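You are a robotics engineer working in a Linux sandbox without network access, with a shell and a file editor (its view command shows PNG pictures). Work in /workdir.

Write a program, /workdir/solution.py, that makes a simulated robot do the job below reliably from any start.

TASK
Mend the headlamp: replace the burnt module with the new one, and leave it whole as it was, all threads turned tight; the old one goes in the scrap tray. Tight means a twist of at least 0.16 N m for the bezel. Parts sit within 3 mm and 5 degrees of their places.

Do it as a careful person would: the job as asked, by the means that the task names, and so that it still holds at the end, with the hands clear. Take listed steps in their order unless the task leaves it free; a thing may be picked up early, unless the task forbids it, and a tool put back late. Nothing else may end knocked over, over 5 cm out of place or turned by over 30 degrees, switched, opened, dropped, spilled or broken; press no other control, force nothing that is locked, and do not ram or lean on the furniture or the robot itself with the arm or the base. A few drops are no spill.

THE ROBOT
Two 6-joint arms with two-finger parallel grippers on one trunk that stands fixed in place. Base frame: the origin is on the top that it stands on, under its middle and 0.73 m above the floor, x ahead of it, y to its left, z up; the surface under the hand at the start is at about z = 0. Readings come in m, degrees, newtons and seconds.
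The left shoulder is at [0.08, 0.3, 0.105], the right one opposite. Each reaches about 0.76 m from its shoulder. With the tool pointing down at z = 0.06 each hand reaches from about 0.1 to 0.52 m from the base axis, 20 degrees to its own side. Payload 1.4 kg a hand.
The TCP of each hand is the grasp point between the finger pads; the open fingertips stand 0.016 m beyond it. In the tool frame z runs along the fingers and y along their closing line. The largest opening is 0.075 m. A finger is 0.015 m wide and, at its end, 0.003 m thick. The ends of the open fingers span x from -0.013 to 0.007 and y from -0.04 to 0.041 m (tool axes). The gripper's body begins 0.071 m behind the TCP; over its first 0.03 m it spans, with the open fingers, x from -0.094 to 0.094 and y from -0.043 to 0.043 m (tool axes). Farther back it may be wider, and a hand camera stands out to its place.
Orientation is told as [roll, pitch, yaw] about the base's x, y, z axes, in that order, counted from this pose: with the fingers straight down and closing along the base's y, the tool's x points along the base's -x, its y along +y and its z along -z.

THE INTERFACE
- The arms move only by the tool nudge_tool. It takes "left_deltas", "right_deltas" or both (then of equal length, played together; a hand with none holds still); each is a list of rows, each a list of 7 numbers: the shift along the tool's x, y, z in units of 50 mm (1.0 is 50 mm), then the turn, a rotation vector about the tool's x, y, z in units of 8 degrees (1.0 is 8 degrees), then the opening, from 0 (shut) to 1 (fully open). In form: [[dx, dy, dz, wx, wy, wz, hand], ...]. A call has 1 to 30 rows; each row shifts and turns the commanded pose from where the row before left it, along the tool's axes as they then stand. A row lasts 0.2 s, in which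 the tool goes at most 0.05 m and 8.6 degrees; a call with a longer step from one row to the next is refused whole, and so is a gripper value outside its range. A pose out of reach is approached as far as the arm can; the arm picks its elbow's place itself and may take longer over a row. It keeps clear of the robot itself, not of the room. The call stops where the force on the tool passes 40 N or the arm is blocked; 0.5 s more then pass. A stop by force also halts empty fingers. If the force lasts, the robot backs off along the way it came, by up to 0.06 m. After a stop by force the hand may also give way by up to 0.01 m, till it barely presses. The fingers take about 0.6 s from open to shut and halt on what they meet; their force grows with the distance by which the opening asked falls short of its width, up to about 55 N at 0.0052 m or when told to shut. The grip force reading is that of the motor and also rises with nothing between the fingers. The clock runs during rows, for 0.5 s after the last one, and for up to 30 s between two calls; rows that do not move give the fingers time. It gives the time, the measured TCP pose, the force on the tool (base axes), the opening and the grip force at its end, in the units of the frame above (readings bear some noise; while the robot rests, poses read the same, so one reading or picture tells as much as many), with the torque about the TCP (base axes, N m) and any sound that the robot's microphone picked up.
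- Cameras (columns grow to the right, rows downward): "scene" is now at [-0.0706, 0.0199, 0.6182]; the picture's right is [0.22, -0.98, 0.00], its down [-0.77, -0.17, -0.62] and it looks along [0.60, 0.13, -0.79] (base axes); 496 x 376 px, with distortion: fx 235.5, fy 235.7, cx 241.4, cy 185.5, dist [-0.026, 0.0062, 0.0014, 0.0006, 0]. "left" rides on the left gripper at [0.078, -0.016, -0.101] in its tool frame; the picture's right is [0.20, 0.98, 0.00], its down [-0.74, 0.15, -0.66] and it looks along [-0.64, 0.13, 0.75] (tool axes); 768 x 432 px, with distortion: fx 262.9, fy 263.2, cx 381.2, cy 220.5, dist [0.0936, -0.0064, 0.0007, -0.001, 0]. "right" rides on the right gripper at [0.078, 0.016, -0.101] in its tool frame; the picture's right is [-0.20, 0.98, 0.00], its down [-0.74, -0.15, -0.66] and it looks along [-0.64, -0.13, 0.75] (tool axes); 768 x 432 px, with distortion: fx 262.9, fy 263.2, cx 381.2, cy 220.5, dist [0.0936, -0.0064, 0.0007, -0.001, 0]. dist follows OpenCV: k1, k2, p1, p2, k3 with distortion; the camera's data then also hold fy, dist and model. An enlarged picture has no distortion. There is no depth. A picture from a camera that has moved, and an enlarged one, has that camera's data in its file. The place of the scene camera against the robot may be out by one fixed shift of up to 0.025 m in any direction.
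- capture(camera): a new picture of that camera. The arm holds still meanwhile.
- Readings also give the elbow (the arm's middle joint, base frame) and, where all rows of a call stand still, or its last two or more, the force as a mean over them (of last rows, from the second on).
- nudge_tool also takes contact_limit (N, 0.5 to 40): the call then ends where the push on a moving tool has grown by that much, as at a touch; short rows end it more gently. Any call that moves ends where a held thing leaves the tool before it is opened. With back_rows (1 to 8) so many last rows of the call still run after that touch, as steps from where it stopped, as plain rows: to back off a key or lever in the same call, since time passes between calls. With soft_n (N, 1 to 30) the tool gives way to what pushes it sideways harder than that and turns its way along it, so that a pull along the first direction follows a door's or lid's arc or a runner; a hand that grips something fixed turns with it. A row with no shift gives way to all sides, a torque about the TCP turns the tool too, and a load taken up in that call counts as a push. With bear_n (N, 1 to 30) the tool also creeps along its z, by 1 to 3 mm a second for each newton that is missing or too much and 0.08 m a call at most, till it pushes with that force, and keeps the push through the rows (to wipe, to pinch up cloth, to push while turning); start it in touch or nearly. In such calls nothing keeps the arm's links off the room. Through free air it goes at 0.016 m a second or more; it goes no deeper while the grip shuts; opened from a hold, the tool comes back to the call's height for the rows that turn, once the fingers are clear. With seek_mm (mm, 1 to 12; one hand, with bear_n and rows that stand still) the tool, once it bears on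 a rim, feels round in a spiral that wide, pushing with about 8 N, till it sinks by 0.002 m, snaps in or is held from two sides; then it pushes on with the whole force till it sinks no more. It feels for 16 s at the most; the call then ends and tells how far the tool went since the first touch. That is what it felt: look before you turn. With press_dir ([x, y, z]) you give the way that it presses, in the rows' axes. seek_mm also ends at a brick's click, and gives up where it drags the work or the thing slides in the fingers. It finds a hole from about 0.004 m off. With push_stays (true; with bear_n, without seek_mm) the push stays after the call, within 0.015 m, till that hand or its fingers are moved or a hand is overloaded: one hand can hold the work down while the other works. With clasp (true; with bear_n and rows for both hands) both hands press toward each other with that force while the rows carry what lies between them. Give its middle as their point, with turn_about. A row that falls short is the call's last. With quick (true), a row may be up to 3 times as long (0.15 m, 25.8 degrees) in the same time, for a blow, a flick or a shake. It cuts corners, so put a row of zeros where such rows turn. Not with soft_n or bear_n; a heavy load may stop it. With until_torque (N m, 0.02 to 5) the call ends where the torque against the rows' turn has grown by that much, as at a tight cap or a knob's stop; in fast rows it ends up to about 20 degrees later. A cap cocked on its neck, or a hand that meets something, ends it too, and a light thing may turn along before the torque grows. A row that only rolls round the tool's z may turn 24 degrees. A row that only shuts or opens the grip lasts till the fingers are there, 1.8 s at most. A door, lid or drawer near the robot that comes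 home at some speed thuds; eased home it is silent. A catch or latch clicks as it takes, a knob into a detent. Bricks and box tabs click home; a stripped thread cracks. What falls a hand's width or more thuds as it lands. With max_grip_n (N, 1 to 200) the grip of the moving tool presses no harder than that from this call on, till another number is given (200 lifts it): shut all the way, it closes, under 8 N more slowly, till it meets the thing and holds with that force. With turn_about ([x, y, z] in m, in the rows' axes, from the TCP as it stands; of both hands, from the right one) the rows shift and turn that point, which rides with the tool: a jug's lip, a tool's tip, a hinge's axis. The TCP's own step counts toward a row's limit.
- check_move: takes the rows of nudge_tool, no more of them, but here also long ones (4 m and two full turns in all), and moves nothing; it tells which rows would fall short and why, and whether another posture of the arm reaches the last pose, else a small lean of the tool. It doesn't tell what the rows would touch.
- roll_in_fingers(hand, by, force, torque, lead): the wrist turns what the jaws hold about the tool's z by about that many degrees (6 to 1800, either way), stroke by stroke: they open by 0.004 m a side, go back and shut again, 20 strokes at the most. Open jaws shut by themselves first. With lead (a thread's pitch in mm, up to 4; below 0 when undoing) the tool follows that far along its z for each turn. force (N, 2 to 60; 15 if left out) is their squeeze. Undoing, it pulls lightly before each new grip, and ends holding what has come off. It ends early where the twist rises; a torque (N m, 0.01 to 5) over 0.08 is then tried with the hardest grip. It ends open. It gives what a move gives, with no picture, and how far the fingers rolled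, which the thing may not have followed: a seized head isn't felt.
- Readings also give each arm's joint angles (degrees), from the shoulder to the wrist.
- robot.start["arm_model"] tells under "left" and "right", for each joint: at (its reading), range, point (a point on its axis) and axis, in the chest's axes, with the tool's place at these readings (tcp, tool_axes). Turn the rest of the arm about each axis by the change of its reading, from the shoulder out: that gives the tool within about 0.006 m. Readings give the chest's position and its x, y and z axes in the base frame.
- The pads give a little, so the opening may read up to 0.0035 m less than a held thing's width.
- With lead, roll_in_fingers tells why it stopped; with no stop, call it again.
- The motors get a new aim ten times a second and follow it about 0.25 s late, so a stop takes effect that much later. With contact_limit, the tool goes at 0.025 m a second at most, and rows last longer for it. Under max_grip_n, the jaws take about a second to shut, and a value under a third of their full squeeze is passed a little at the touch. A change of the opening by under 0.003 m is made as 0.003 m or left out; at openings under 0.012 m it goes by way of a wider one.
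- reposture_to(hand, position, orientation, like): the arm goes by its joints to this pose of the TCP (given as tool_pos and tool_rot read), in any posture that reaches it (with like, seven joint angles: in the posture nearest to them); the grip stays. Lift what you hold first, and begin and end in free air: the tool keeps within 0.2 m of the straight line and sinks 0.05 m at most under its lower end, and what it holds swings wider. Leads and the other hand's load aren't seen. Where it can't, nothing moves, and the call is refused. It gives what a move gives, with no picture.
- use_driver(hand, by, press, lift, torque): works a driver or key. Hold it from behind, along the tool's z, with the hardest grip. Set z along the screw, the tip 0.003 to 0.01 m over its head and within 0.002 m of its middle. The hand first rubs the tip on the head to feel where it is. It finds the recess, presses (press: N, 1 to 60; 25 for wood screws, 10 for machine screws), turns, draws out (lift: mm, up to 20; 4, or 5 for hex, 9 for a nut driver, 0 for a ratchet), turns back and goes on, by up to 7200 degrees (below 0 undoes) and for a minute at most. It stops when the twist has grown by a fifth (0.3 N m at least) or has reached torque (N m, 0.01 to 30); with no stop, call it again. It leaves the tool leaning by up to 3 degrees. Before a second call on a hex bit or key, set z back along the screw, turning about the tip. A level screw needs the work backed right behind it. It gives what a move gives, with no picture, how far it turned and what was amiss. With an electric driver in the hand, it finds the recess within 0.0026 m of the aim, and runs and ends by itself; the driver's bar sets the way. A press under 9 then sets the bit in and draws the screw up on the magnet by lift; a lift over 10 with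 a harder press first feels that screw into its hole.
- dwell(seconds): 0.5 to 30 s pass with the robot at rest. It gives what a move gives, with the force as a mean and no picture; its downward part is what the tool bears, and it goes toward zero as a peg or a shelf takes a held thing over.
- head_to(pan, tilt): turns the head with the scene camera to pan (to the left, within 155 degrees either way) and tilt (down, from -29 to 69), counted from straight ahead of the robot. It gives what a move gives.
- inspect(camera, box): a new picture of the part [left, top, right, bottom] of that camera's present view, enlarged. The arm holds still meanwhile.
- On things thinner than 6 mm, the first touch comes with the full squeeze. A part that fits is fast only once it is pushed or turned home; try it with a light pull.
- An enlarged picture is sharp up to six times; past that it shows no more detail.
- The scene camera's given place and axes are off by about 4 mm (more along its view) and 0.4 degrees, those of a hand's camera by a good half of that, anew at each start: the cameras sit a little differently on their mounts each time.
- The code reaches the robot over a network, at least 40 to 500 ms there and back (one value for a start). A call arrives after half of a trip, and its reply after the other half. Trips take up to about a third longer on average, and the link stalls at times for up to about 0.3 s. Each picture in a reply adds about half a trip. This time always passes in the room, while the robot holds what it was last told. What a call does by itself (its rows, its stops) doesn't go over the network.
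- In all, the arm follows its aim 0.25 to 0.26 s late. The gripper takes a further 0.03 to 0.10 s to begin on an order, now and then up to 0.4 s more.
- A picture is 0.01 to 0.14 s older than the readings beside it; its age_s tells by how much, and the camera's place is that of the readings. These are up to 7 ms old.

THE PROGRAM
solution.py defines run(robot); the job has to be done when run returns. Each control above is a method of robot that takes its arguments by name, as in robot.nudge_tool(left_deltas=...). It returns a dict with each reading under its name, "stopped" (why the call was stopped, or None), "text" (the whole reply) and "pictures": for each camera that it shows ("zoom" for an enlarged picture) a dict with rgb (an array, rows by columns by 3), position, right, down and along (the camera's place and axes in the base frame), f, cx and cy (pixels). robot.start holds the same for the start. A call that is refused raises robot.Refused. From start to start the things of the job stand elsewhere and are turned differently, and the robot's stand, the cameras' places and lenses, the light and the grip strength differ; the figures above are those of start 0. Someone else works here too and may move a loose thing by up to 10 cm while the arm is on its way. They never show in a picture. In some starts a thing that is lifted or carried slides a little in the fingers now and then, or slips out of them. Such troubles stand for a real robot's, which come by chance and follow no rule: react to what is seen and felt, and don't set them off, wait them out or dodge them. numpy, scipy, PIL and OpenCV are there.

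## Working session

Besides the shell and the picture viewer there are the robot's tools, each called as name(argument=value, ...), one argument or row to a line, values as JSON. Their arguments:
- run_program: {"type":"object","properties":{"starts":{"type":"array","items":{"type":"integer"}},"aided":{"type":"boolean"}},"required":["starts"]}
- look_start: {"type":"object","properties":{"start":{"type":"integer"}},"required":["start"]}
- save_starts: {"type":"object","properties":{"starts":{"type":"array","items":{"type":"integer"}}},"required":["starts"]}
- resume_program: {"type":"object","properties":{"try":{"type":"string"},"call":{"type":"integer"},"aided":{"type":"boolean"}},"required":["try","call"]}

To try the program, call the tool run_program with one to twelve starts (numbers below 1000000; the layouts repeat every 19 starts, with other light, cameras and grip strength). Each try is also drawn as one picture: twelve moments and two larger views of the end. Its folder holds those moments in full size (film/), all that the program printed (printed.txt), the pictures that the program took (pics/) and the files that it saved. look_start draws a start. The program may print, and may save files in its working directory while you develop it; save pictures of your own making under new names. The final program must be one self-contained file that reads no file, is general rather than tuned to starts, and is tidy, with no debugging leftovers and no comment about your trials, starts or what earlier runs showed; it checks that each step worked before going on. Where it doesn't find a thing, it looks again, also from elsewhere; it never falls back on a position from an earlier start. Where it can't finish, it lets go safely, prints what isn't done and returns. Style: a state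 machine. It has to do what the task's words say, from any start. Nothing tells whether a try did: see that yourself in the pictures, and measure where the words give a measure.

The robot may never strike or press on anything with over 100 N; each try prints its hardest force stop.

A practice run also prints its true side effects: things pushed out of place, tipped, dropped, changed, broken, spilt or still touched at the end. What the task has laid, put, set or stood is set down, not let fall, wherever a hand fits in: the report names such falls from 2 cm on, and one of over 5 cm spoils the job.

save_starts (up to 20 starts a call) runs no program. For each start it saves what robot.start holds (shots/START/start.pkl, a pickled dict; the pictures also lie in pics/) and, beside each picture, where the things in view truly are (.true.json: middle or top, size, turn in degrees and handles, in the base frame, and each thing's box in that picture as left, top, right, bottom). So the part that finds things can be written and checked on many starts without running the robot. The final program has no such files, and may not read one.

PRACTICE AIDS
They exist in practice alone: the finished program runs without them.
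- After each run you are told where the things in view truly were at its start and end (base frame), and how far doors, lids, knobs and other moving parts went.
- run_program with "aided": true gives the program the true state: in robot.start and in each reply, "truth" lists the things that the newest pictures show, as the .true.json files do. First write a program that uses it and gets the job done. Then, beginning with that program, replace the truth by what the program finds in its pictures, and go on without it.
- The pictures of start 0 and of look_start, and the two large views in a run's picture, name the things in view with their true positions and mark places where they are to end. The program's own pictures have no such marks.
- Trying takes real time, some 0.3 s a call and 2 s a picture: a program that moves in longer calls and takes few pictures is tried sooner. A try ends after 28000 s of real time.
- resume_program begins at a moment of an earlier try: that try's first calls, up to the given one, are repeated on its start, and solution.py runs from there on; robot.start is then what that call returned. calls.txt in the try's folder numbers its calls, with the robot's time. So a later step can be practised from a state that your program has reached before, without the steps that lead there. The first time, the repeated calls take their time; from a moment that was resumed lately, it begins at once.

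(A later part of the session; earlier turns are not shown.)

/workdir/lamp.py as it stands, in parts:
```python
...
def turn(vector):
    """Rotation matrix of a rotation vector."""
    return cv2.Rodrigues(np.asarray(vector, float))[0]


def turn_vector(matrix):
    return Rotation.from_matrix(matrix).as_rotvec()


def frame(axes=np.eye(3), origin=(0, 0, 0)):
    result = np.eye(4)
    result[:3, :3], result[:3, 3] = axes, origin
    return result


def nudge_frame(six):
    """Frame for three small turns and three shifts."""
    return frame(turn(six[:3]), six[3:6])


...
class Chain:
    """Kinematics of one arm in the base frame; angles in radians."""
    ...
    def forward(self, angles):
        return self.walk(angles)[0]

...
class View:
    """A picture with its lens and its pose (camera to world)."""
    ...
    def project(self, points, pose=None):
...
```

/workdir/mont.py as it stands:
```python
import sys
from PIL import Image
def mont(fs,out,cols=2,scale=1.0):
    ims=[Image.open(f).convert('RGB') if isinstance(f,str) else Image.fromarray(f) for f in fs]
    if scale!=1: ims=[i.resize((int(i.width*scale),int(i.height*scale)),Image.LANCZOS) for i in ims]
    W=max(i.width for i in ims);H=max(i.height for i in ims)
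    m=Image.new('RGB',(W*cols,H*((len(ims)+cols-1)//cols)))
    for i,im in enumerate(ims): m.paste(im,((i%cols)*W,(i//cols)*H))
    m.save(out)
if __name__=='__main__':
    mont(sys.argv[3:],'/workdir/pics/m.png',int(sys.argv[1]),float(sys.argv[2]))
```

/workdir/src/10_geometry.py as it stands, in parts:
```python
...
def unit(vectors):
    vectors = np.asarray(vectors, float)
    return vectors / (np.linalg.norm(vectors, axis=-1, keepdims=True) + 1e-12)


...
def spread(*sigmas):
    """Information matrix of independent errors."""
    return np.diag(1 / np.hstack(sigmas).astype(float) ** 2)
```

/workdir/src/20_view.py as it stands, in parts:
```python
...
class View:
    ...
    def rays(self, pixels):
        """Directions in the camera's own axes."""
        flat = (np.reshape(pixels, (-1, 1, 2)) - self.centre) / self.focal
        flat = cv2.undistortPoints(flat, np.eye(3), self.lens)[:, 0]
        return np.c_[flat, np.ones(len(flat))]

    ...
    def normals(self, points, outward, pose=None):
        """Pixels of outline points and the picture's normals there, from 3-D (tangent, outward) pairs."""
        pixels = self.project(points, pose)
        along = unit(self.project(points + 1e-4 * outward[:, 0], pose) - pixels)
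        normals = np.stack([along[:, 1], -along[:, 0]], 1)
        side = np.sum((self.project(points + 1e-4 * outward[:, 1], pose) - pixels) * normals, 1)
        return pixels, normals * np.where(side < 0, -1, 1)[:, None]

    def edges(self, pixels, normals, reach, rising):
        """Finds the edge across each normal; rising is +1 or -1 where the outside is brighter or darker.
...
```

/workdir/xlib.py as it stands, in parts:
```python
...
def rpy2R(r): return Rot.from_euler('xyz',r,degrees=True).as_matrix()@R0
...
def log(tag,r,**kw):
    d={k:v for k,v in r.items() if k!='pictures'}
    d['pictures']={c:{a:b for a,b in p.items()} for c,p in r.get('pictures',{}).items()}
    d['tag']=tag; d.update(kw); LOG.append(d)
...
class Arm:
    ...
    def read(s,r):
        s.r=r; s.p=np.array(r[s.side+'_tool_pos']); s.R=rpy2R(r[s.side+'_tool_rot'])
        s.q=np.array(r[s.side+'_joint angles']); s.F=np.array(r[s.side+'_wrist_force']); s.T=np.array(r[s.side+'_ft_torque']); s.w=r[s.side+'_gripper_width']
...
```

```bash
cd /workdir && grep -v '^look' runs/018_start6/dbg.txt | cut -c1-190 | sed 's/ q=\[[^]]*\]//; s/stop=None//; s/right joints allow[^]]*\]//' | awk '/^   W/{printf "%s\n",$0; next} /^do|^e6/{printf "%s ",$0; next} NF{print}'
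```

```text
grip t=552.8  true=[318.7 -49.4  81. ] [ -0.3  -0.  134.1] F=[0.7 0.4 0.3] T=[-0.06  0.06 -0.02] w=0.0457 g=16.5
do t=554.4  true=[319.7 -49.8  80.7] [ -0.    0.1 129.9] F=[-2.2 -2.1  0.4] T=[ 0.08 -0.06  0.2 ] w=0.0457 g=15.9 e6 -0.95    W bezel [0.32, -0.05, 0.067] 164.0 0 [0.043, 0.092]
do t=556.1  true=[319.8 -49.7  80.6] [ -0.1   0.2 125.3] F=[-1.2 -2.2  0.4] T=[0.08 0.01 0.23] w=0.0457 g=16.2 e6 -1.27    W bezel [0.32, -0.05, 0.067] 160.0 0 [0.043, 0.092]
do t=557.9  true=[319.8 -49.7  80.5] [ -0.3   0.1 120.9] F=[-1.7 -1.7  0.2] T=[-0.08  0.03  0.28] w=0.0457 g=16.3 e6 -1.84    W bezel [0.32, -0.05, 0.067] 155.0 0 [0.043, 0.092]
do t=560.2  true=[319.8 -49.6  80.5] [ -0.3   0.2 115.9] F=[-1.  -1.4  0.1] T=[-0.09  0.05  0.3 ] w=0.0457 g=16.1 e6 -1.79    W bezel [0.32, -0.05, 0.067] 151.0 0 [0.043, 0.092]
do t=562.5  true=[319.8 -49.4  80.2] [ -0.1   0.3 111.7] F=[-2.4 -3.   1. ] T=[ 0.11 -0.08  0.5 ] w=0.0457 g=16.0 e6 -2.51    W bezel [0.32, -0.05, 0.067] 147.0 0 [0.043, 0.092]
do t=564.3  true=[320.1 -49.4  80.2] [ -0.4   0.1 106.9] F=[-3.4 -1.8  0.2] T=[-0.02 -0.03  0.43] w=0.0461 g=18.2 e6 -2.69    W bezel [0.32, -0.05, 0.067] 147.0 0 [0.043, 0.092]
do t=566.1  true=[320.2 -49.6  80.2] [ -0.5  -0.  101.3] F=[-0.7  0.   0.1] T=[-0.02 -0.01  0.39] w=0.0462 g=19.1 e6 -2.16    W bezel [0.32, -0.05, 0.067] 147.0 0 [0.043, 0.092]
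do t=567.8  true=[320.1 -49.8  79.9] [-0.4 -0.1 95.6] F=[-0.6 -1.3  0.3] T=[-0.04  0.03  0.23] w=0.0461 g=17.8 e6 -1.57    W bezel [0.32, -0.05, 0.067] 147.0 0 [0.043, 0.092]
do t=569.7  true=[320.4 -49.7  79.6] [-0.5 -0.2 91.1] F=[-0.2 -1.   0.3] T=[-0.03 -0.05  0.41] w=0.0457 g=16.8 e6 -2.0    W bezel [0.32, -0.05, 0.067] 147.0 0 [0.043, 0.092]
do t=571.4  true=[320.4 -48.4  79.9] [-0.5 -0.2 87.1] F=[-1.4 -0.8 -0.6] T=[-0.05  0.05  0.46] w=0.0457 g=16.6 e6 -2.75    W bezel [0.32, -0.05, 0.067] 147.0 0 [0.043, 0.092]
do t=573.2  true=[321.  -46.8  79.6] [-0.5 -0.9 82.2] F=[-1.1 -0.4 -0.3] T=[-0.12  0.01  0.44] w=0.0461 g=18.4 e6 -2.89    W bezel [0.32, -0.05, 0.067] 147.0 0 [0.043, 0.092]
do t=575.6  true=[322.6 -44.3  80. ] [-0.7 -1.7 75.2] F=[-0.5  2.1  0.8] T=[-0.09  0.05  0.24] w=0.0456 g=15.9 e6 -1.02    W bezel [0.32, -0.05, 0.067] 147.0 0 [0.043, 0.092]
grip t=576.6  true=[322.7 -44.2  80. ] [-0.7 -1.7 75.2] F=[0.8 1.9 1.5] T=[-0.16 -0.01  0.28] w=0.0452 g=31.4
do t=578.2  true=[322.7 -43.6  79.7] [-0.7 -1.8 72.2] F=[-1.  -0.1  0.5] T=[-0.05  0.    0.46] w=0.0452 g=31.4 e6 -2.76    W bezel [0.32, -0.05, 0.067] 147.0 0 [0.043, 0.092]
do t=580.0  true=[323.9 -42.7  79.8] [-0.7 -2.1 67.9] F=[-1.9  0.5 -0.2] T=[-0.04  0.04  0.56] w=0.0449 g=29.4 e6 -3.39    W bezel [0.32, -0.05, 0.067] 147.0 0 [0.043, 0.092]
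do t=581.7  true=[326.1 -40.9  80. ] [-0.4 -2.9 60.2] F=[-0.4  0.6  1.6] T=[0.05 0.03 0.17] w=0.0427 g=27.9 e6 -1.06    W bezel [0.319, -0.051, 0.067] 148.0 0 [0.043, 0.092]
do t=583.5  true=[329.2 -39.4  79.9] [-0.4 -3.4 53.9] F=[0.3 1.4 0.6] T=[-0.07  0.    0.02] w=0.0403 g=29.3 e6 0.05    W bezel [0.32, -0.051, 0.067] 149.0 0 [0.043, 0.092]
do t=585.3  true=[331.1 -39.3  80.1] [-0.4 -3.9 49.2] F=[0.8 1.9 0.6] T=[-0.02 -0.01  0.04] w=0.0386 g=28.9 e6 -0.22    W bezel [0.319, -0.051, 0.067] 149.0 0 [0.043, 0.092]
  |stopped in row 5 (right hand): the held thing left the tool; the commanded pose is now the measured one
do t=588.2 stop=stopped in row 5 (right hand): the held thing left the tool; the commanded pose is now the measured one true=[340.3 -28.3  79.6] [ 0.5 -7.3 43.3] q=[43.5 29.2 77.3 65.5 87.5  e6 0.61    W bezel [0.319, -0.051, 0.068] 149.0 1 [0.043, 0.092]
  |stopped in row 5 (right hand): the held thing left the tool; the commanded pose is now the measured one
do t=590.0  true=[340.7 -28.9  79.7] [ 0.7 -7.3 39.3] F=[1.5 1.7 0.5] T=[-0.02 -0.02  0.03] w=0.0 g=41.4 e6 -0.3    W bezel [0.319, -0.051, 0.068] 149.0 1 [0.043, 0.092]
do t=591.8  true=[341.3 -28.8  79.7] [ 1.2 -7.4 34. ] F=[3.  2.6 0.6] T=[-0.03  0.02  0.05] w=0.0 g=41.7 e6 -0.01    W bezel [0.319, -0.051, 0.068] 149.0 1 [0.043, 0.092]
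do t=593.6  true=[341.3 -28.7  80.1] [ 1.9 -7.6 28.9] F=[2.6 0.5 1.7] T=[ 0.04 -0.03  0.07] w=0.0 g=41.7 e6 0.09    W bezel [0.318, -0.051, 0.068] 149.0 1 [0.043, 0.093]
do t=595.3  true=[342.3 -29.2  80. ] [ 2.5 -7.3 24. ] F=[2.7 2.5 1.2] T=[-0.09  0.02  0.02] w=0.0 g=41.8 e6 -0.23    W bezel [0.318, -0.051, 0.068] 149.0 1 [0.043, 0.093]
do t=597.1  true=[342.2 -29.2  80.5] [ 3.2 -7.3 19. ] F=[2.2 2.1 1.1] T=[-0.07 -0.01  0.05] w=0.0 g=41.8 e6 -0.24    W bezel [0.318, -0.051, 0.068] 149.0 2 [0.043, 0.093]
do t=598.9  true=[342.8 -29.5  80.9] [ 3.7 -7.  13.9] F=[3.9 3.  1.3] T=[-0.07  0.08  0.05] w=0.0 g=41.6 e6 -0.19    W bezel [0.318, -0.051, 0.068] 149.0 2 [0.043, 0.094]
grip t=599.8  true=[342.8 -29.5  80.9] [ 3.7 -7.  13.9] F=[2.8 3.5 0.8] T=[-0.08  0.    0.04] w=0.0 g=41.8
do t=601.4  true=[343.6 -29.9  80.6] [ 4.3 -6.6  8.8] F=[2.  2.6 1.6] T=[-0.07  0.    0.02] w=0.0 g=41.7 e6 -0.19    W bezel [0.318, -0.051, 0.068] 149.0 2 [0.043, 0.093]
do t=603.2  true=[342.5 -29.1  81.2] [ 4.8 -6.2  3.6] F=[2.8 2.3 1.3] T=[-0.02  0.05  0.08] w=0.0 g=41.9 e6 0.21    W bezel [0.317, -0.051, 0.068] 149.0 3 [0.043, 0.094]
do t=605.0  true=[342.7 -28.7  81.1] [ 5.3 -5.8 -1.3] F=[3.  2.1 1.7] T=[-0.07  0.02  0.05] w=0.0 g=41.2 e6 0.11    W bezel [0.318, -0.051, 0.068] 149.0 2 [0.043, 0.094]
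do t=606.7  true=[342.8 -28.7  81.3] [ 5.8 -5.2 -6.4] F=[2.4 2.2 1.3] T=[-0.09  0.04  0.03] w=0.0 g=41.9 e6 0.21    W bezel [0.318, -0.051, 0.068] 149.0 2 [0.043, 0.093]
do t=608.5  true=[342.7 -28.8  82.1] [  6.4  -4.8 -11.5] F=[1.3 3.1 1.3] T=[-0.08  0.    0.02] w=0.0 g=41.6 e6 0.34    W bezel [0.318, -0.051, 0.068] 149.0 1 [0.043, 0.093]
do t=610.2  true=[343.3 -29.1  81.9] [  6.7  -4.  -16.3] F=[1.9 2.6 1.2] T=[-0.07  0.03  0.  ] w=0.0 g=41.3 e6 -0.01    W bezel [0.318, -0.051, 0.068] 149.0 1 [0.043, 0.093]
do t=612.0  true=[342.8 -28.9  82. ] [  6.9  -3.5 -21.6] F=[ 2.8  1.7 -0.4] T=[ 0.   -0.01  0.01] w=0.0 g=41.1 e6 0.43    W bezel [0.318, -0.051, 0.068] 149.0 1 [0.043, 0.093]
do t=613.8  true=[342.5 -29.2  82.5] [  7.2  -2.9 -26.5] F=[3.  2.8 0.6] T=[-0.08  0.02  0.04] w=0.0 g=41.4 e6 0.4    W bezel [0.318, -0.051, 0.068] 149.0 2 [0.043, 0.093]
do t=615.5  true=[342.3 -29.1  82.6] [  7.4  -2.2 -31.3] F=[2.  3.2 1.7] T=[-0.06  0.07 -0.01] w=0.0 g=41.4 e6 0.31    W bezel [0.318, -0.051, 0.068] 149.0 1 [0.043, 0.093]
do t=617.3  true=[342.2 -29.2  82.6] [  7.4  -1.6 -36.2] F=[2.6 2.8 0.8] T=[-0.06  0.05  0.  ] w=0.0 g=41.5 e6 0.29    W bezel [0.319, -0.051, 0.068] 149.0 1 [0.043, 0.092]
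do t=619.1  true=[342.1 -29.   82.6] [  7.3  -0.9 -40.9] F=[2.4 3.  1.4] T=[-0.09  0.    0.04] w=0.0 g=42.0 e6 0.08    W bezel [0.319, -0.051, 0.067] 149.0 0 [0.043, 0.092]
do t=620.9  true=[341.8 -28.6  82.1] [  7.6  -0.2 -46.3] F=[2.7 1.4 2.4] T=[-0.05 -0.01  0.05] w=0.0 g=40.9 e6 0.5    W bezel [0.319, -0.051, 0.067] 149.0 0 [0.043, 0.092]
```

```bash
cd /workdir
python3 - <<'EOF'
import pickle,glob,numpy as np
from lamp import *
from xlib import rpy2R
from mont import mont
np.set_printoptions(suppress=True,linewidth=200,precision=2)
ims=[]
for s in list(range(8)):
    S=pickle.load(open(f'shots/{s}/start.pkl','rb'))
    for side in ('right','left'):
        v=View(S['pictures'][side]); T=frame(rpy2R(S[side+'_tool_rot']),S[side+'_tool_pos'])
        M=np.linalg.inv(T)@v.told
        print(s,side,M[:3,3]*1000,np.degrees(turn_vector(M[:3,:3])),v.focal,v.centre,v.lens[:2]*100,S['pictures'][side].get('age_s'))
L=pickle.load(open('runs/012_start4/log.pkl','rb'))
F=[l for l in L if l['tag']=='fing']
ims=[cv2.resize(l['pictures'][l['side']]['rgb'][130:,120:660],None,fx=1.45,fy=1.45,interpolation=cv2.INTER_CUBIC) for l in F]
mont([ims[i] for i in (0,3,1,4,2,5)],'pics/m.png',2)
EOF
```

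```text
0 right [  79.29   16.57 -102.71] [-29.35 -36.21  96.84] [262.9 263.2] [381.2 220.5] [ 9.36 -0.64] 0.109
0 left [  77.93  -15.55 -101.66] [-34.3  -27.9   74.76] [262.9 263.2] [381.2 220.5] [ 9.36 -0.64] 0.103
1 right [  78.35   15.22 -102.68] [-29.35 -36.27  96.92] [262.9 263.2] [381.2 220.5] [ 9.36 -0.64] 0.092
1 left [  79.13  -16.15 -101.53] [-34.34 -27.93  74.75] [262.9 263.2] [381.2 220.5] [ 9.36 -0.64] 0.083
2 right [  77.58   15.95 -101.58] [-29.62 -36.28  96.86] [262.9 263.2] [381.2 220.5] [ 9.36 -0.64] 0.04
2 left [  78.56  -16.69 -101.42] [-34.4  -27.99  74.67] [262.9 263.2] [381.2 220.5] [ 9.36 -0.64] 0.029
3 right [  77.99   16.51 -101.9 ] [-29.61 -36.15  96.78] [262.9 263.2] [381.2 220.5] [ 9.36 -0.64] 0.041
3 left [  77.8   -16.18 -101.15] [-34.46 -27.9   74.65] [262.9 263.2] [381.2 220.5] [ 9.36 -0.64] 0.053
4 right [  78.79   16.9  -102.45] [-29.5  -36.29  96.76] [262.9 263.2] [381.2 220.5] [ 9.36 -0.64] 0.046
4 left [  77.91  -15.6  -101.32] [-34.35 -28.03  74.64] [262.9 263.2] [381.2 220.5] [ 9.36 -0.64] 0.037
5 right [  78.76   16.45 -102.37] [-29.49 -36.18  96.77] [262.9 263.2] [381.2 220.5] [ 9.36 -0.64] 0.02
5 left [  78.07  -15.64 -101.05] [-34.33 -27.94  74.62] [262.9 263.2] [381.2 220.5] [ 9.36 -0.64] 0.037
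6 right [  78.6    16.85 -101.77] [-29.43 -36.26  96.82] [262.9 263.2] [381.2 220.5] [ 9.36 -0.64] 0.032
6 left [  78.12  -15.78 -101.19] [-34.25 -27.94  74.72] [262.9 263.2] [381.2 220.5] [ 9.36 -0.64] 0.035
7 right [  78.79   16.67 -102.26] [-29.45 -36.17  96.9 ] [262.9 263.2] [381.2 220.5] [ 9.36 -0.64] 0.042
7 left [  77.75  -15.85 -101.39] [-34.35 -27.86  74.75] [262.9 263.2] [381.2 220.5] [ 9.36 -0.64] 0.051
```

View /workdir/pics/m.png

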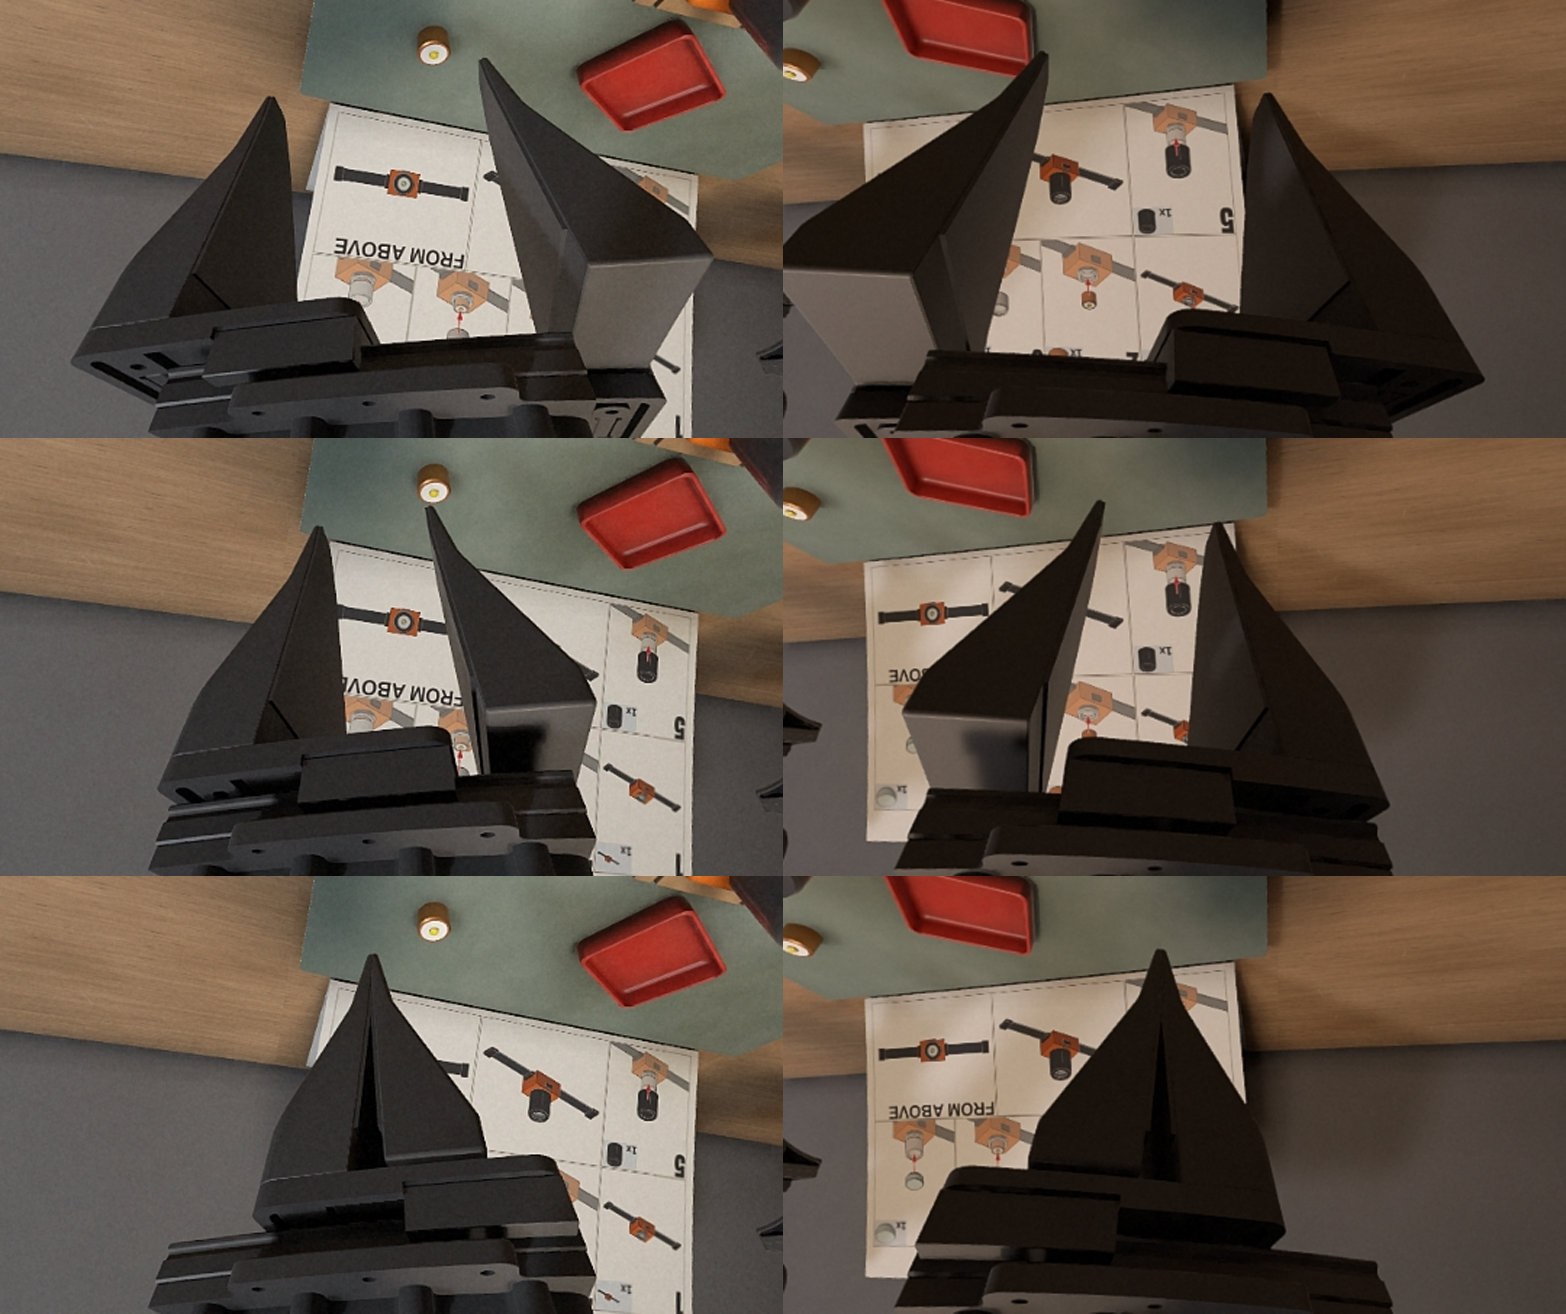

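```bash
cd /workdir && python3 - <<'EOF'
import pickle,glob,numpy as np
from lamp import *
from xlib import rpy2R
np.set_printoptions(suppress=True,linewidth=200,precision=2)
L=pickle.load(open('runs/012_start4/log.pkl','rb')); S=L[0]
for side in ('right','left'):
    ch=Chain(S,side); print(side,'model tcp - start', (ch.tool[:3,3]-S[side+'_tool_pos'])*1000, np.degrees(ch.home), S[side+'_joint angles'])
    M=np.linalg.inv(ch.tool)@View(S['pictures'][side]).told; print('  model mount',M[:3,3]*1000,np.degrees(turn_vector(M[:3,:3])))
for l in L:
    if l['tag'] in('pic','fing'):
        v=View(l['pictures'][l['side']]); M=np.linalg.inv(frame(l['R'],l['p']))@v.told
        ch=Chain(S,l['side']); M2=np.linalg.inv(ch.forward(np.radians(l['q'][[0,1,3,4,5,6]])))@v.told
        print(l['side'],M[:3,3]*1000,np.degrees(turn_vector(M[:3,:3])),'| by joints',M2[:3,3]*1000,np.degrees(turn_vector(M2[:3,:3])))
print(S['arm_model']['right'])
A=[]
for f in glob.glob('shots/*/start.pkl'):
    S=pickle.load(open(f,'rb')); a=[]
    for side in ('right','left'):
        M=np.linalg.inv(Chain(S,side).tool)@View(S['pictures'][side]).told; a+=[*M[:3,3]*1000,*np.degrees(turn_vector(M[:3,:3]))]
    A.append(a+[S['pictures']['right']['f'],S['pictures']['scene']['f']])
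print(np.mean(A,0));print(np.std(A,0))
EOF
```

```text
right model tcp - start [-0.2 -0.3 -0.2] [ 0.47 26.22 73.75 81.23 89.24  0.56] [0.5, 26.2, 0.0, 73.8, 81.2, 89.2, 0.6]
  model mount [  78.61   17.13 -102.65] [-29.54 -36.26  96.79]
left model tcp - start [-0.3 -0.2 -0.2] [ 0.47 25.37 76.27 79.86 89.65  0.56] [0.5, 25.4, 0.0, 76.3, 79.9, 89.6, 0.6]
  model mount [  77.61  -15.47 -101.51] [-34.38 -28.01  74.65]
right [  77.62   17.12 -102.28] [-29.47 -36.26  96.77] | by joints [  77.39   17.25 -102.37] [-29.47 -36.27  96.76]
right [  78.21   16.87 -102.27] [-29.5  -36.26  96.8 ] | by joints [  78.21   16.91 -102.56] [-29.51 -36.29  96.8 ]
right [  78.88   16.21 -102.53] [-29.63 -36.22  96.75] | by joints [  78.6    16.76 -103.27] [-29.67 -36.19  96.88]
right [  77.27   16.36 -102.3 ] [-29.45 -36.28  96.75] | by joints [  77.44   16.15 -102.47] [-29.5  -36.19  96.78]
right [  77.5    15.95 -102.06] [-29.42 -36.23  96.78] | by joints [  77.43   15.75 -102.53] [-29.4  -36.23  96.77]
right [  77.23   16.8  -102.39] [-29.52 -36.21  96.74] | by joints [  76.81   16.83 -102.21] [-29.47 -36.28  96.81]
right [  77.79   16.56 -102.31] [-29.48 -36.29  96.96] | by joints [  77.41   16.61 -102.41] [-29.52 -36.24  96.89]
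right [  77.61   16.73 -102.44] [-29.46 -36.3   96.77] | by joints [  77.54   17.15 -102.32] [-29.48 -36.29  96.79]
right [  77.61   16.73 -102.44] [-29.44 -36.3   96.78] | by joints [  77.59   17.06 -102.34] [-29.46 -36.28  96.8 ]
left [  78.12  -15.59 -101.25] [-34.39 -27.94  74.7 ] | by joints [  78.35  -15.36 -101.42] [-34.39 -27.94  74.71]
left [  78.94  -15.86 -101.28] [-34.44 -27.93  74.71] | by joints [  79.06  -15.76 -101.43] [-34.43 -27.89  74.75]
left [  78.86  -16.37 -101.2 ] [-34.42 -27.9   74.68] | by joints [  79.22  -16.05 -101.37] [-34.41 -27.9   74.69]
left [  77.88  -15.33 -101.51] [-34.4  -27.97  74.65] | by joints [  77.67  -14.95 -101.4 ] [-34.42 -27.93  74.66]
left [  77.55  -15.86 -101.2 ] [-34.32 -28.    74.6 ] | by joints [  77.04  -16.14 -101.42] [-34.32 -28.01  74.6 ]
left [  78.01  -15.4  -101.37] [-34.37 -27.97  74.67] | by joints [  78.14  -15.23 -101.52] [-34.37 -27.98  74.7 ]
left [  77.81  -15.58 -101.26] [-34.39 -28.    74.61] | by joints [  77.66  -15.14 -101.47] [-34.39 -28.02  74.72]
left [  77.76  -15.53 -101.35] [-34.4  -27.98  74.66] | by joints [  77.75  -14.9  -101.5 ] [-34.41 -27.96  74.68]
left [  77.92  -15.17 -101.18] [-34.45 -28.03  74.64] | by joints [  77.99  -14.78 -101.33] [-34.4  -27.94  74.69]
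{'at': [0.47, 26.22, 0.0, 73.75, 81.23, 89.24, 0.56], 'range': [[-148.0, 173.0], [-88.0, 118.0], [0.0, 0.0], [2.0, 175.0], [-88.0, 88.0], [2.0, 178.0], [-118.0, 118.0]], 'point': [[0.06, -0.3, -0.0409], [0.08, -0.2998, 0.0], [0.08, -0.2998, 0.0], [0.1966, -0.2989, 0.2369], [0.4483, -0.2968, 0.2535], [0.4863, -0.2965, 0.1787], [0.446, -0.2964, 0.1443]], 'axis': [[0.0, 0.0, 1.0], [-0.0082, 1.0, 0.0], [0.0, 0.0, 0.0], [-0.0082, 1.0, 0.0], [-0.0082, 1.0, 0.0], [-0.9997, -0.0082, 0.021], [-0.0211, 0.0132, -0.9997]], 'slides': [False, False, False, False, False, False, False], 'tcp': [0.3993, -0.2946, 0.0142], 'tool_axes': [[-0.9998, 0.0016, 0.0211], [0.0019, 0.9999, 0.0131], [-0.0211, 0.0132, -0.9997]]}
[  78.24   16.29 -102.13  -29.49  -36.24   96.82   78.17  -16.19 -101.24  -34.34  -27.96   74.71  262.9   231.29]
[ 0.48  0.56  0.34  0.05  0.05  0.06  0.52  0.48  0.21  0.05  0.05  0.06  0.   18.47]
```

```bash
cd /workdir && cat > fing2.py <<'EOF'
from lamp import *
import pickle,glob,sys
from xlib import rpy2R
from mont import mont
from scipy.optimize import least_squares
np.set_printoptions(suppress=True,linewidth=200,precision=2)
NOM={'right':frame(turn(np.radians([-29.49,-36.24,96.82])),[.0782,.0162,-.1017]),'left':frame(turn(np.radians([-34.34,-27.96,74.71])),[.0782,-.0162,-.1017])}
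sets={}
for f in sorted(glob.glob('shots/*/start.pkl')):
    S=pickle.load(open(f,'rb')); n=int(f.split('/')[1])
    for side in NOM: sets[(n,side)]=[(View(S['pictures'][side]),S[side+'_gripper_width'])]
L=pickle.load(open('runs/012_start4/log.pkl','rb')); k={'right':0,'left':0}
for l in L:
    if l['tag']=='fing':
        w=(.075,.0381,0)[k[l['side']]]; k[l['side']]+=1
        sets[(4,l['side'])].append((View(l['pictures'][l['side']]),w))
# manual picks, start 4: (side, w, sign, vertex) -> crop px
def px(x,y): return np.array([x/1.45+120,y/1.45+130])
picks=[('right',.075,-1,[(297,300),(286,120),(276,99),(266,99),(240,143),(135,258)]),('right',.075,1,[(535,330),(483,110),(480,62),(489,60),(520,110),(690,225)]),
 ('right',.0381,-1,[(342,740-438),(329,548-438),(323,528-438),(315,528-438),(298,570-438),(203,688-438)]),('right',.0381,1,[None,None,(426,510-438),(434,507-438),(458,552-438),(577,665-438)]),
 ('right',0,-1,[None,None,None,(368,957-876),(355,1000-876),(275,1113-876)]),('right',0,1,[None,None,None,(378,956-876),(395,1000-876),(476,1105-876)])]
V0=np.array([(-35,0,-40),(-8,0,8),(7,0,15),(7,3,15),(8,6,-5),(15,22,-40)])*1e-3
def pts(V,w,sg): return V*[1,sg,1]+[0,sg*w/2,0]
v=sets[(4,'right')][0][0]
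def f(x):
    V=V0+x[6:].reshape(-1,3); pose=NOM['right']@nudge_frame(x[:6]); r=[]
    for side,w,sg,ps in picks:
        u=v.project(pts(V,w,sg),pose)
        for i,p in enumerate(ps):
            if p: r+=list((u[i]-px(*p))*(.1 if i==0 else 1))
    return np.r_[r,x[:3]/.004,x[3:6]/.0015,x[6:]/.02]
s=least_squares(f,np.zeros(24)); V=V0+s.x[6:].reshape(-1,3); print(V*1000,np.degrees(s.x[:3]),s.x[3:6]*1000); print(np.round(s.fun[:-24],1))
pickle.dump(V,open('/tmp/V.pkl','wb'))
ims=[]
for key in [(4,'right'),(4,'left'),(1,'right'),(2,'left')]:
    v,w=sets[key][0]; im=cv2.resize(v.rgb.astype(np.uint8),None,fx=2,fy=2)
    for sg in (-1,1):
        P=pts(V,w,sg); P=np.vstack([np.linspace(a,b,10) for a,b in zip(P,P[1:])])
        cv2.polylines(im,[np.round(v.project(P,NOM[key[1]])*2+.5).astype(np.int32)],False,(0,255,0))
    ims.append(im[260:780,380:1160])
mont(ims,'pics/m.png',2)
EOF
python3 fing2.py
```

```text
[[-47.11   1.06 -44.72]
 [  1.17  -3.81  -1.93]
 [ 10.35  -2.79   2.78]
 [ 10.37   0.63   3.38]
 [  5.93   5.34 -14.09]
 [  1.29  25.31 -49.8 ]] [-0.37 -0.99 -1.67] [ 1.77 -0.54 -0.04]
[-0.4  1.1 -1.5  3.2 -1.2 -2.4 -0.6 -2.2  1.4 -0.7 -4.   2.8 -0.4 -1.8  0.7 -8.4  3.1  1.9  4.5  1.3  3.6 -3.1 -9.8 -5.6  0.1  0.7  4.6  5.3  2.8 -1.4  1.6 -1.1  0.3  1.9 -2.7  3.  -0.8  1.2  1.
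  1.4 -0.1  0.2 -1.2 -3.   3.5 -0.5  2.3  2.1 -1.8  6.8 -0.8 -0.2 -1.3 -1.   5.1 -0.2]
```

View /workdir/pics/m.png

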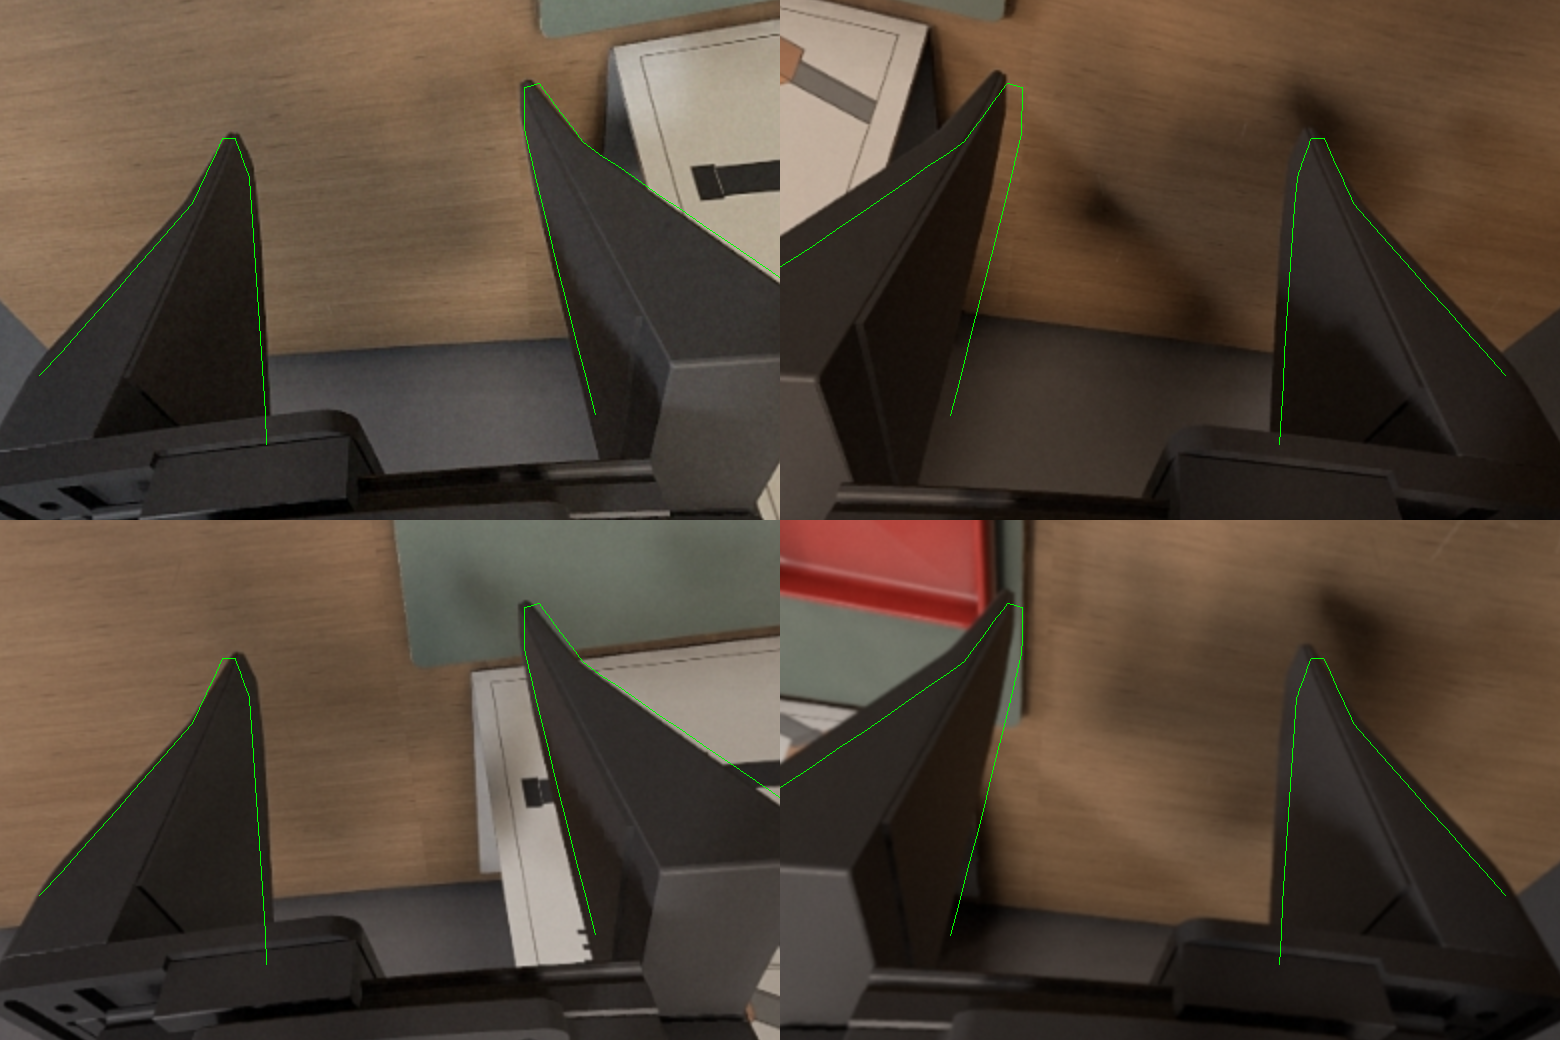

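```bash
cd /workdir && cat > fing3.py <<'EOF'
exec(open('fing2.py').read().split("V0=np.array")[0])
v=sets[(4,'right')][0][0]
# vertices from rays of the open gripper at rough depths
def onray(p,z):
    d=NOM['right'][:3,:3]@v.rays([px(*p)])[0]; o=NOM['right'][:3,3]; return o+d*(z-o[2])/d[2]
far=[(296,230),(286,120),(276,99),(266,99),(240,143),(135,258)]; near=[(520,268),(483,110),(480,62),(489,60),(520,110),(690,225)]
Z=np.array([-20,10,15,15,-3,-35])*1e-3
V0=np.array([[onray(p,z)-[0,sg*.0375,0] for p,z in zip(ps,Z)] for sg,ps in ((-1,far),(1,near))]); print(V0*1000)
SEG=[(0,1,10),(1,2,3),(2,3,1),(3,4,6),(4,5,12)]
def outline(V,w,side):
    P=[];O=[];I=[]
    for k,sg in enumerate((-1,1)):
        F=V[k]+[0,sg*w/2,0]; c=F.mean(0)
        for a,b,n in SEG:
            if w<.07 and a<3: continue
            t=((np.arange(n)+.5)/n*.84+.08)[:,None]; p=F[a]+(F[b]-F[a])*t
            o=[0,-sg,0] if a<2 else ([0,sg,0] if a>2 else [.5,0,.5])
            P.append(p);O.append(np.tile([unit(F[b]-F[a]),o],(n,1,1)));I+=[k*5+a]*n
    m=np.array([1,1 if side=='right' else -1,1])
    return np.vstack(P)*m,np.vstack(O)*m,np.array(I)
keys=list(sets); X={k:np.zeros(6) for k in keys}; V=V0.copy()
PR=spread([.004]*3,[.0015]*3)
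for it,reach in enumerate((9,6,4,2.5,2,2)):
    obs={}
    for key in keys:
        obs[key]=[]
        for vw,w in sets[key]:
            P,O,I=outline(V,w,key[1]); u,n=vw.normals(P,O,NOM[key[1]]@nudge_frame(X[key])); e,ok=vw.edges(u,n,reach,1); obs[key].append((vw,w,e,n,ok,I))
    def miss(key,x,V): return np.concatenate([(((vw.project(outline(V,w,key[1])[0],NOM[key[1]]@nudge_frame(x))-e)*n).sum(1))[ok] for vw,w,e,n,ok,I in obs[key]])
    sc=max(.4,reach/4)
    for rep in range(2):
        Hs=np.eye(36)/.004**2; gs=(V-V0).ravel()/.004**2; keep={}
        for key in keys:
            r=miss(key,X[key],V); Jx=np.stack([(miss(key,X[key]+1e-6*e,V)-r)/1e-6 for e in np.eye(6)],1)
            Jv=np.stack([(miss(key,X[key],V+1e-6*e.reshape(V.shape))-r)/1e-6 for e in np.eye(36)],1)
            W=1/(1+(r/sc)**2)**2/sc**2/(1 if len(sets[key])>1 else 4)
            A=(Jx.T*W)@Jx+PR; B=(Jx.T*W)@Jv; gx=Jx.T@(W*r)+PR@X[key]
            Hs+=(Jv.T*W)@Jv-B.T@np.linalg.solve(A,B); gs+=Jv.T@(W*r)-B.T@np.linalg.solve(A,gx); keep[key]=(A,B,gx)
        dV=-np.linalg.solve(Hs,gs); V=V+dV.reshape(V.shape)
        for key,(A,B,gx) in keep.items(): X[key]=X[key]-np.linalg.solve(A,gx+B@dV)
    R=np.concatenate([miss(k,X[k],V) for k in keys]); print(it,len(R),np.percentile(abs(R),[50,80,95]))
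print(V*1000)
for side in NOM:
    A=np.array([np.r_[np.degrees(X[k][:3]),X[k][3:]*1000] for k in keys if k[1]==side]); print(side,'mean',A.mean(0),'sd',A.std(0))
for k in keys[:12]: print(k,np.degrees(X[k][:3]),X[k][3:]*1000,np.median(abs(miss(k,X[k],V))))
pickle.dump((V,X),open('fingers.pkl','wb'))
ims=[]
for key,j in [((4,'right'),0),((4,'left'),0),((1,'right'),0),((2,'left'),0),((4,'right'),2),((4,'left'),3)]:
    vw,w=sets[key][j]; im=cv2.resize(vw.rgb.astype(np.uint8),None,fx=2,fy=2)
    for q in vw.project(outline(V,w,key[1])[0],NOM[key[1]]@nudge_frame(X[key])): cv2.circle(im,tuple(np.round(q*2+.5).astype(int)),1,(0,255,0),-1)
    ims.append(im[280:700,380:1160])
mont(ims,'pics/m.png',2)
EOF
time python3 fing3.py
```

```text
[[[-31.66   0.39 -20.  ]
  [ -4.43   0.91  10.  ]
  [  2.25  -1.42  15.  ]
  [  2.99  -5.05  15.  ]
  [ -1.43 -12.12  -3.  ]
  [-13.89 -41.74 -35.  ]]

 [[-73.68   4.88 -20.  ]
  [-14.64  -1.34  10.  ]
  [  2.83  -0.94  15.  ]
  [  2.98   2.09  15.  ]
  [ -6.27   7.9   -3.  ]
  [-29.38  43.86 -35.  ]]]
0 4568 [1.17 4.05 6.63]
1 4335 [0.56 2.79 4.89]
2 4005 [0.33 1.9  3.59]
3 3562 [0.21 1.02 2.36]
4 3341 [0.17 0.63 1.83]
5 3350 [0.16 0.58 1.86]
[[[-31.63   0.14 -20.01]
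  [ -3.67   1.62  10.16]
  [  3.22  -0.57  15.23]
  [  6.78  -1.75  14.28]
  [  1.89 -10.71  -7.21]
  [-12.41 -41.94 -35.61]]

 [[-72.9    5.46 -21.38]
  [-13.92  -0.78   9.58]
  [  4.23  -0.97  16.14]
  [  4.49   2.69  16.23]
  [ -3.5    6.9   -2.7 ]
  [-27.85  45.32 -34.41]]]
right mean [-0.   -0.    0.01 -0.02  0.16  0.09] sd [0.04 0.05 0.08 0.76 0.98 0.82]
left mean [ 0.   -0.    0.01 -0.   -0.11 -0.04] sd [0.04 0.05 0.05 0.74 0.8  0.76]
(0, 'right') [0.08 0.02 0.14] [ 0.53 -1.55  0.65] 0.11315303844792578
(0, 'left') [-0.03  0.03  0.02] [0.37 0.89 1.08] 0.27966156804983455
(1, 'right') [ 0.04 -0.02  0.01] [-0.4  -0.99 -0.31] 0.10446267043480809
(1, 'left') [-0.   -0.06  0.04] [-0.99  0.27 -0.08] 0.10258711069995519
(10, 'right') [-0.07  0.01 -0.14] [0.25 1.86 0.17] 0.23032891700077762
(10, 'left') [-0.01  0.04  0.06] [ 0.62  0.43 -0.18] 0.18851560142100962
(100, 'right') [ 0.04 -0.02  0.14] [-0.21 -0.92  1.62] 0.28727862064843046
(100, 'left') [ 0.   -0.03 -0.  ] [-0.25  0.25  0.72] 0.14007873514494415
(101, 'right') [-0.04  0.03  0.05] [0.47 0.7  0.79] 0.28659012556390595
(101, 'left') [-0.01 -0.01  0.04] [-0.18  0.05  0.46] 0.20931068338593645
(102, 'right') [-0.01  0.03 -0.02] [0.51 0.39 0.04] 0.22403530034343883
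(102, 'left') [ 0.    0.01 -0.01] [ 0.1  -0.12 -0.26] 0.22588971471933278
real	0m14.092s
user	0m13.393s
sys	0m0.809s
```

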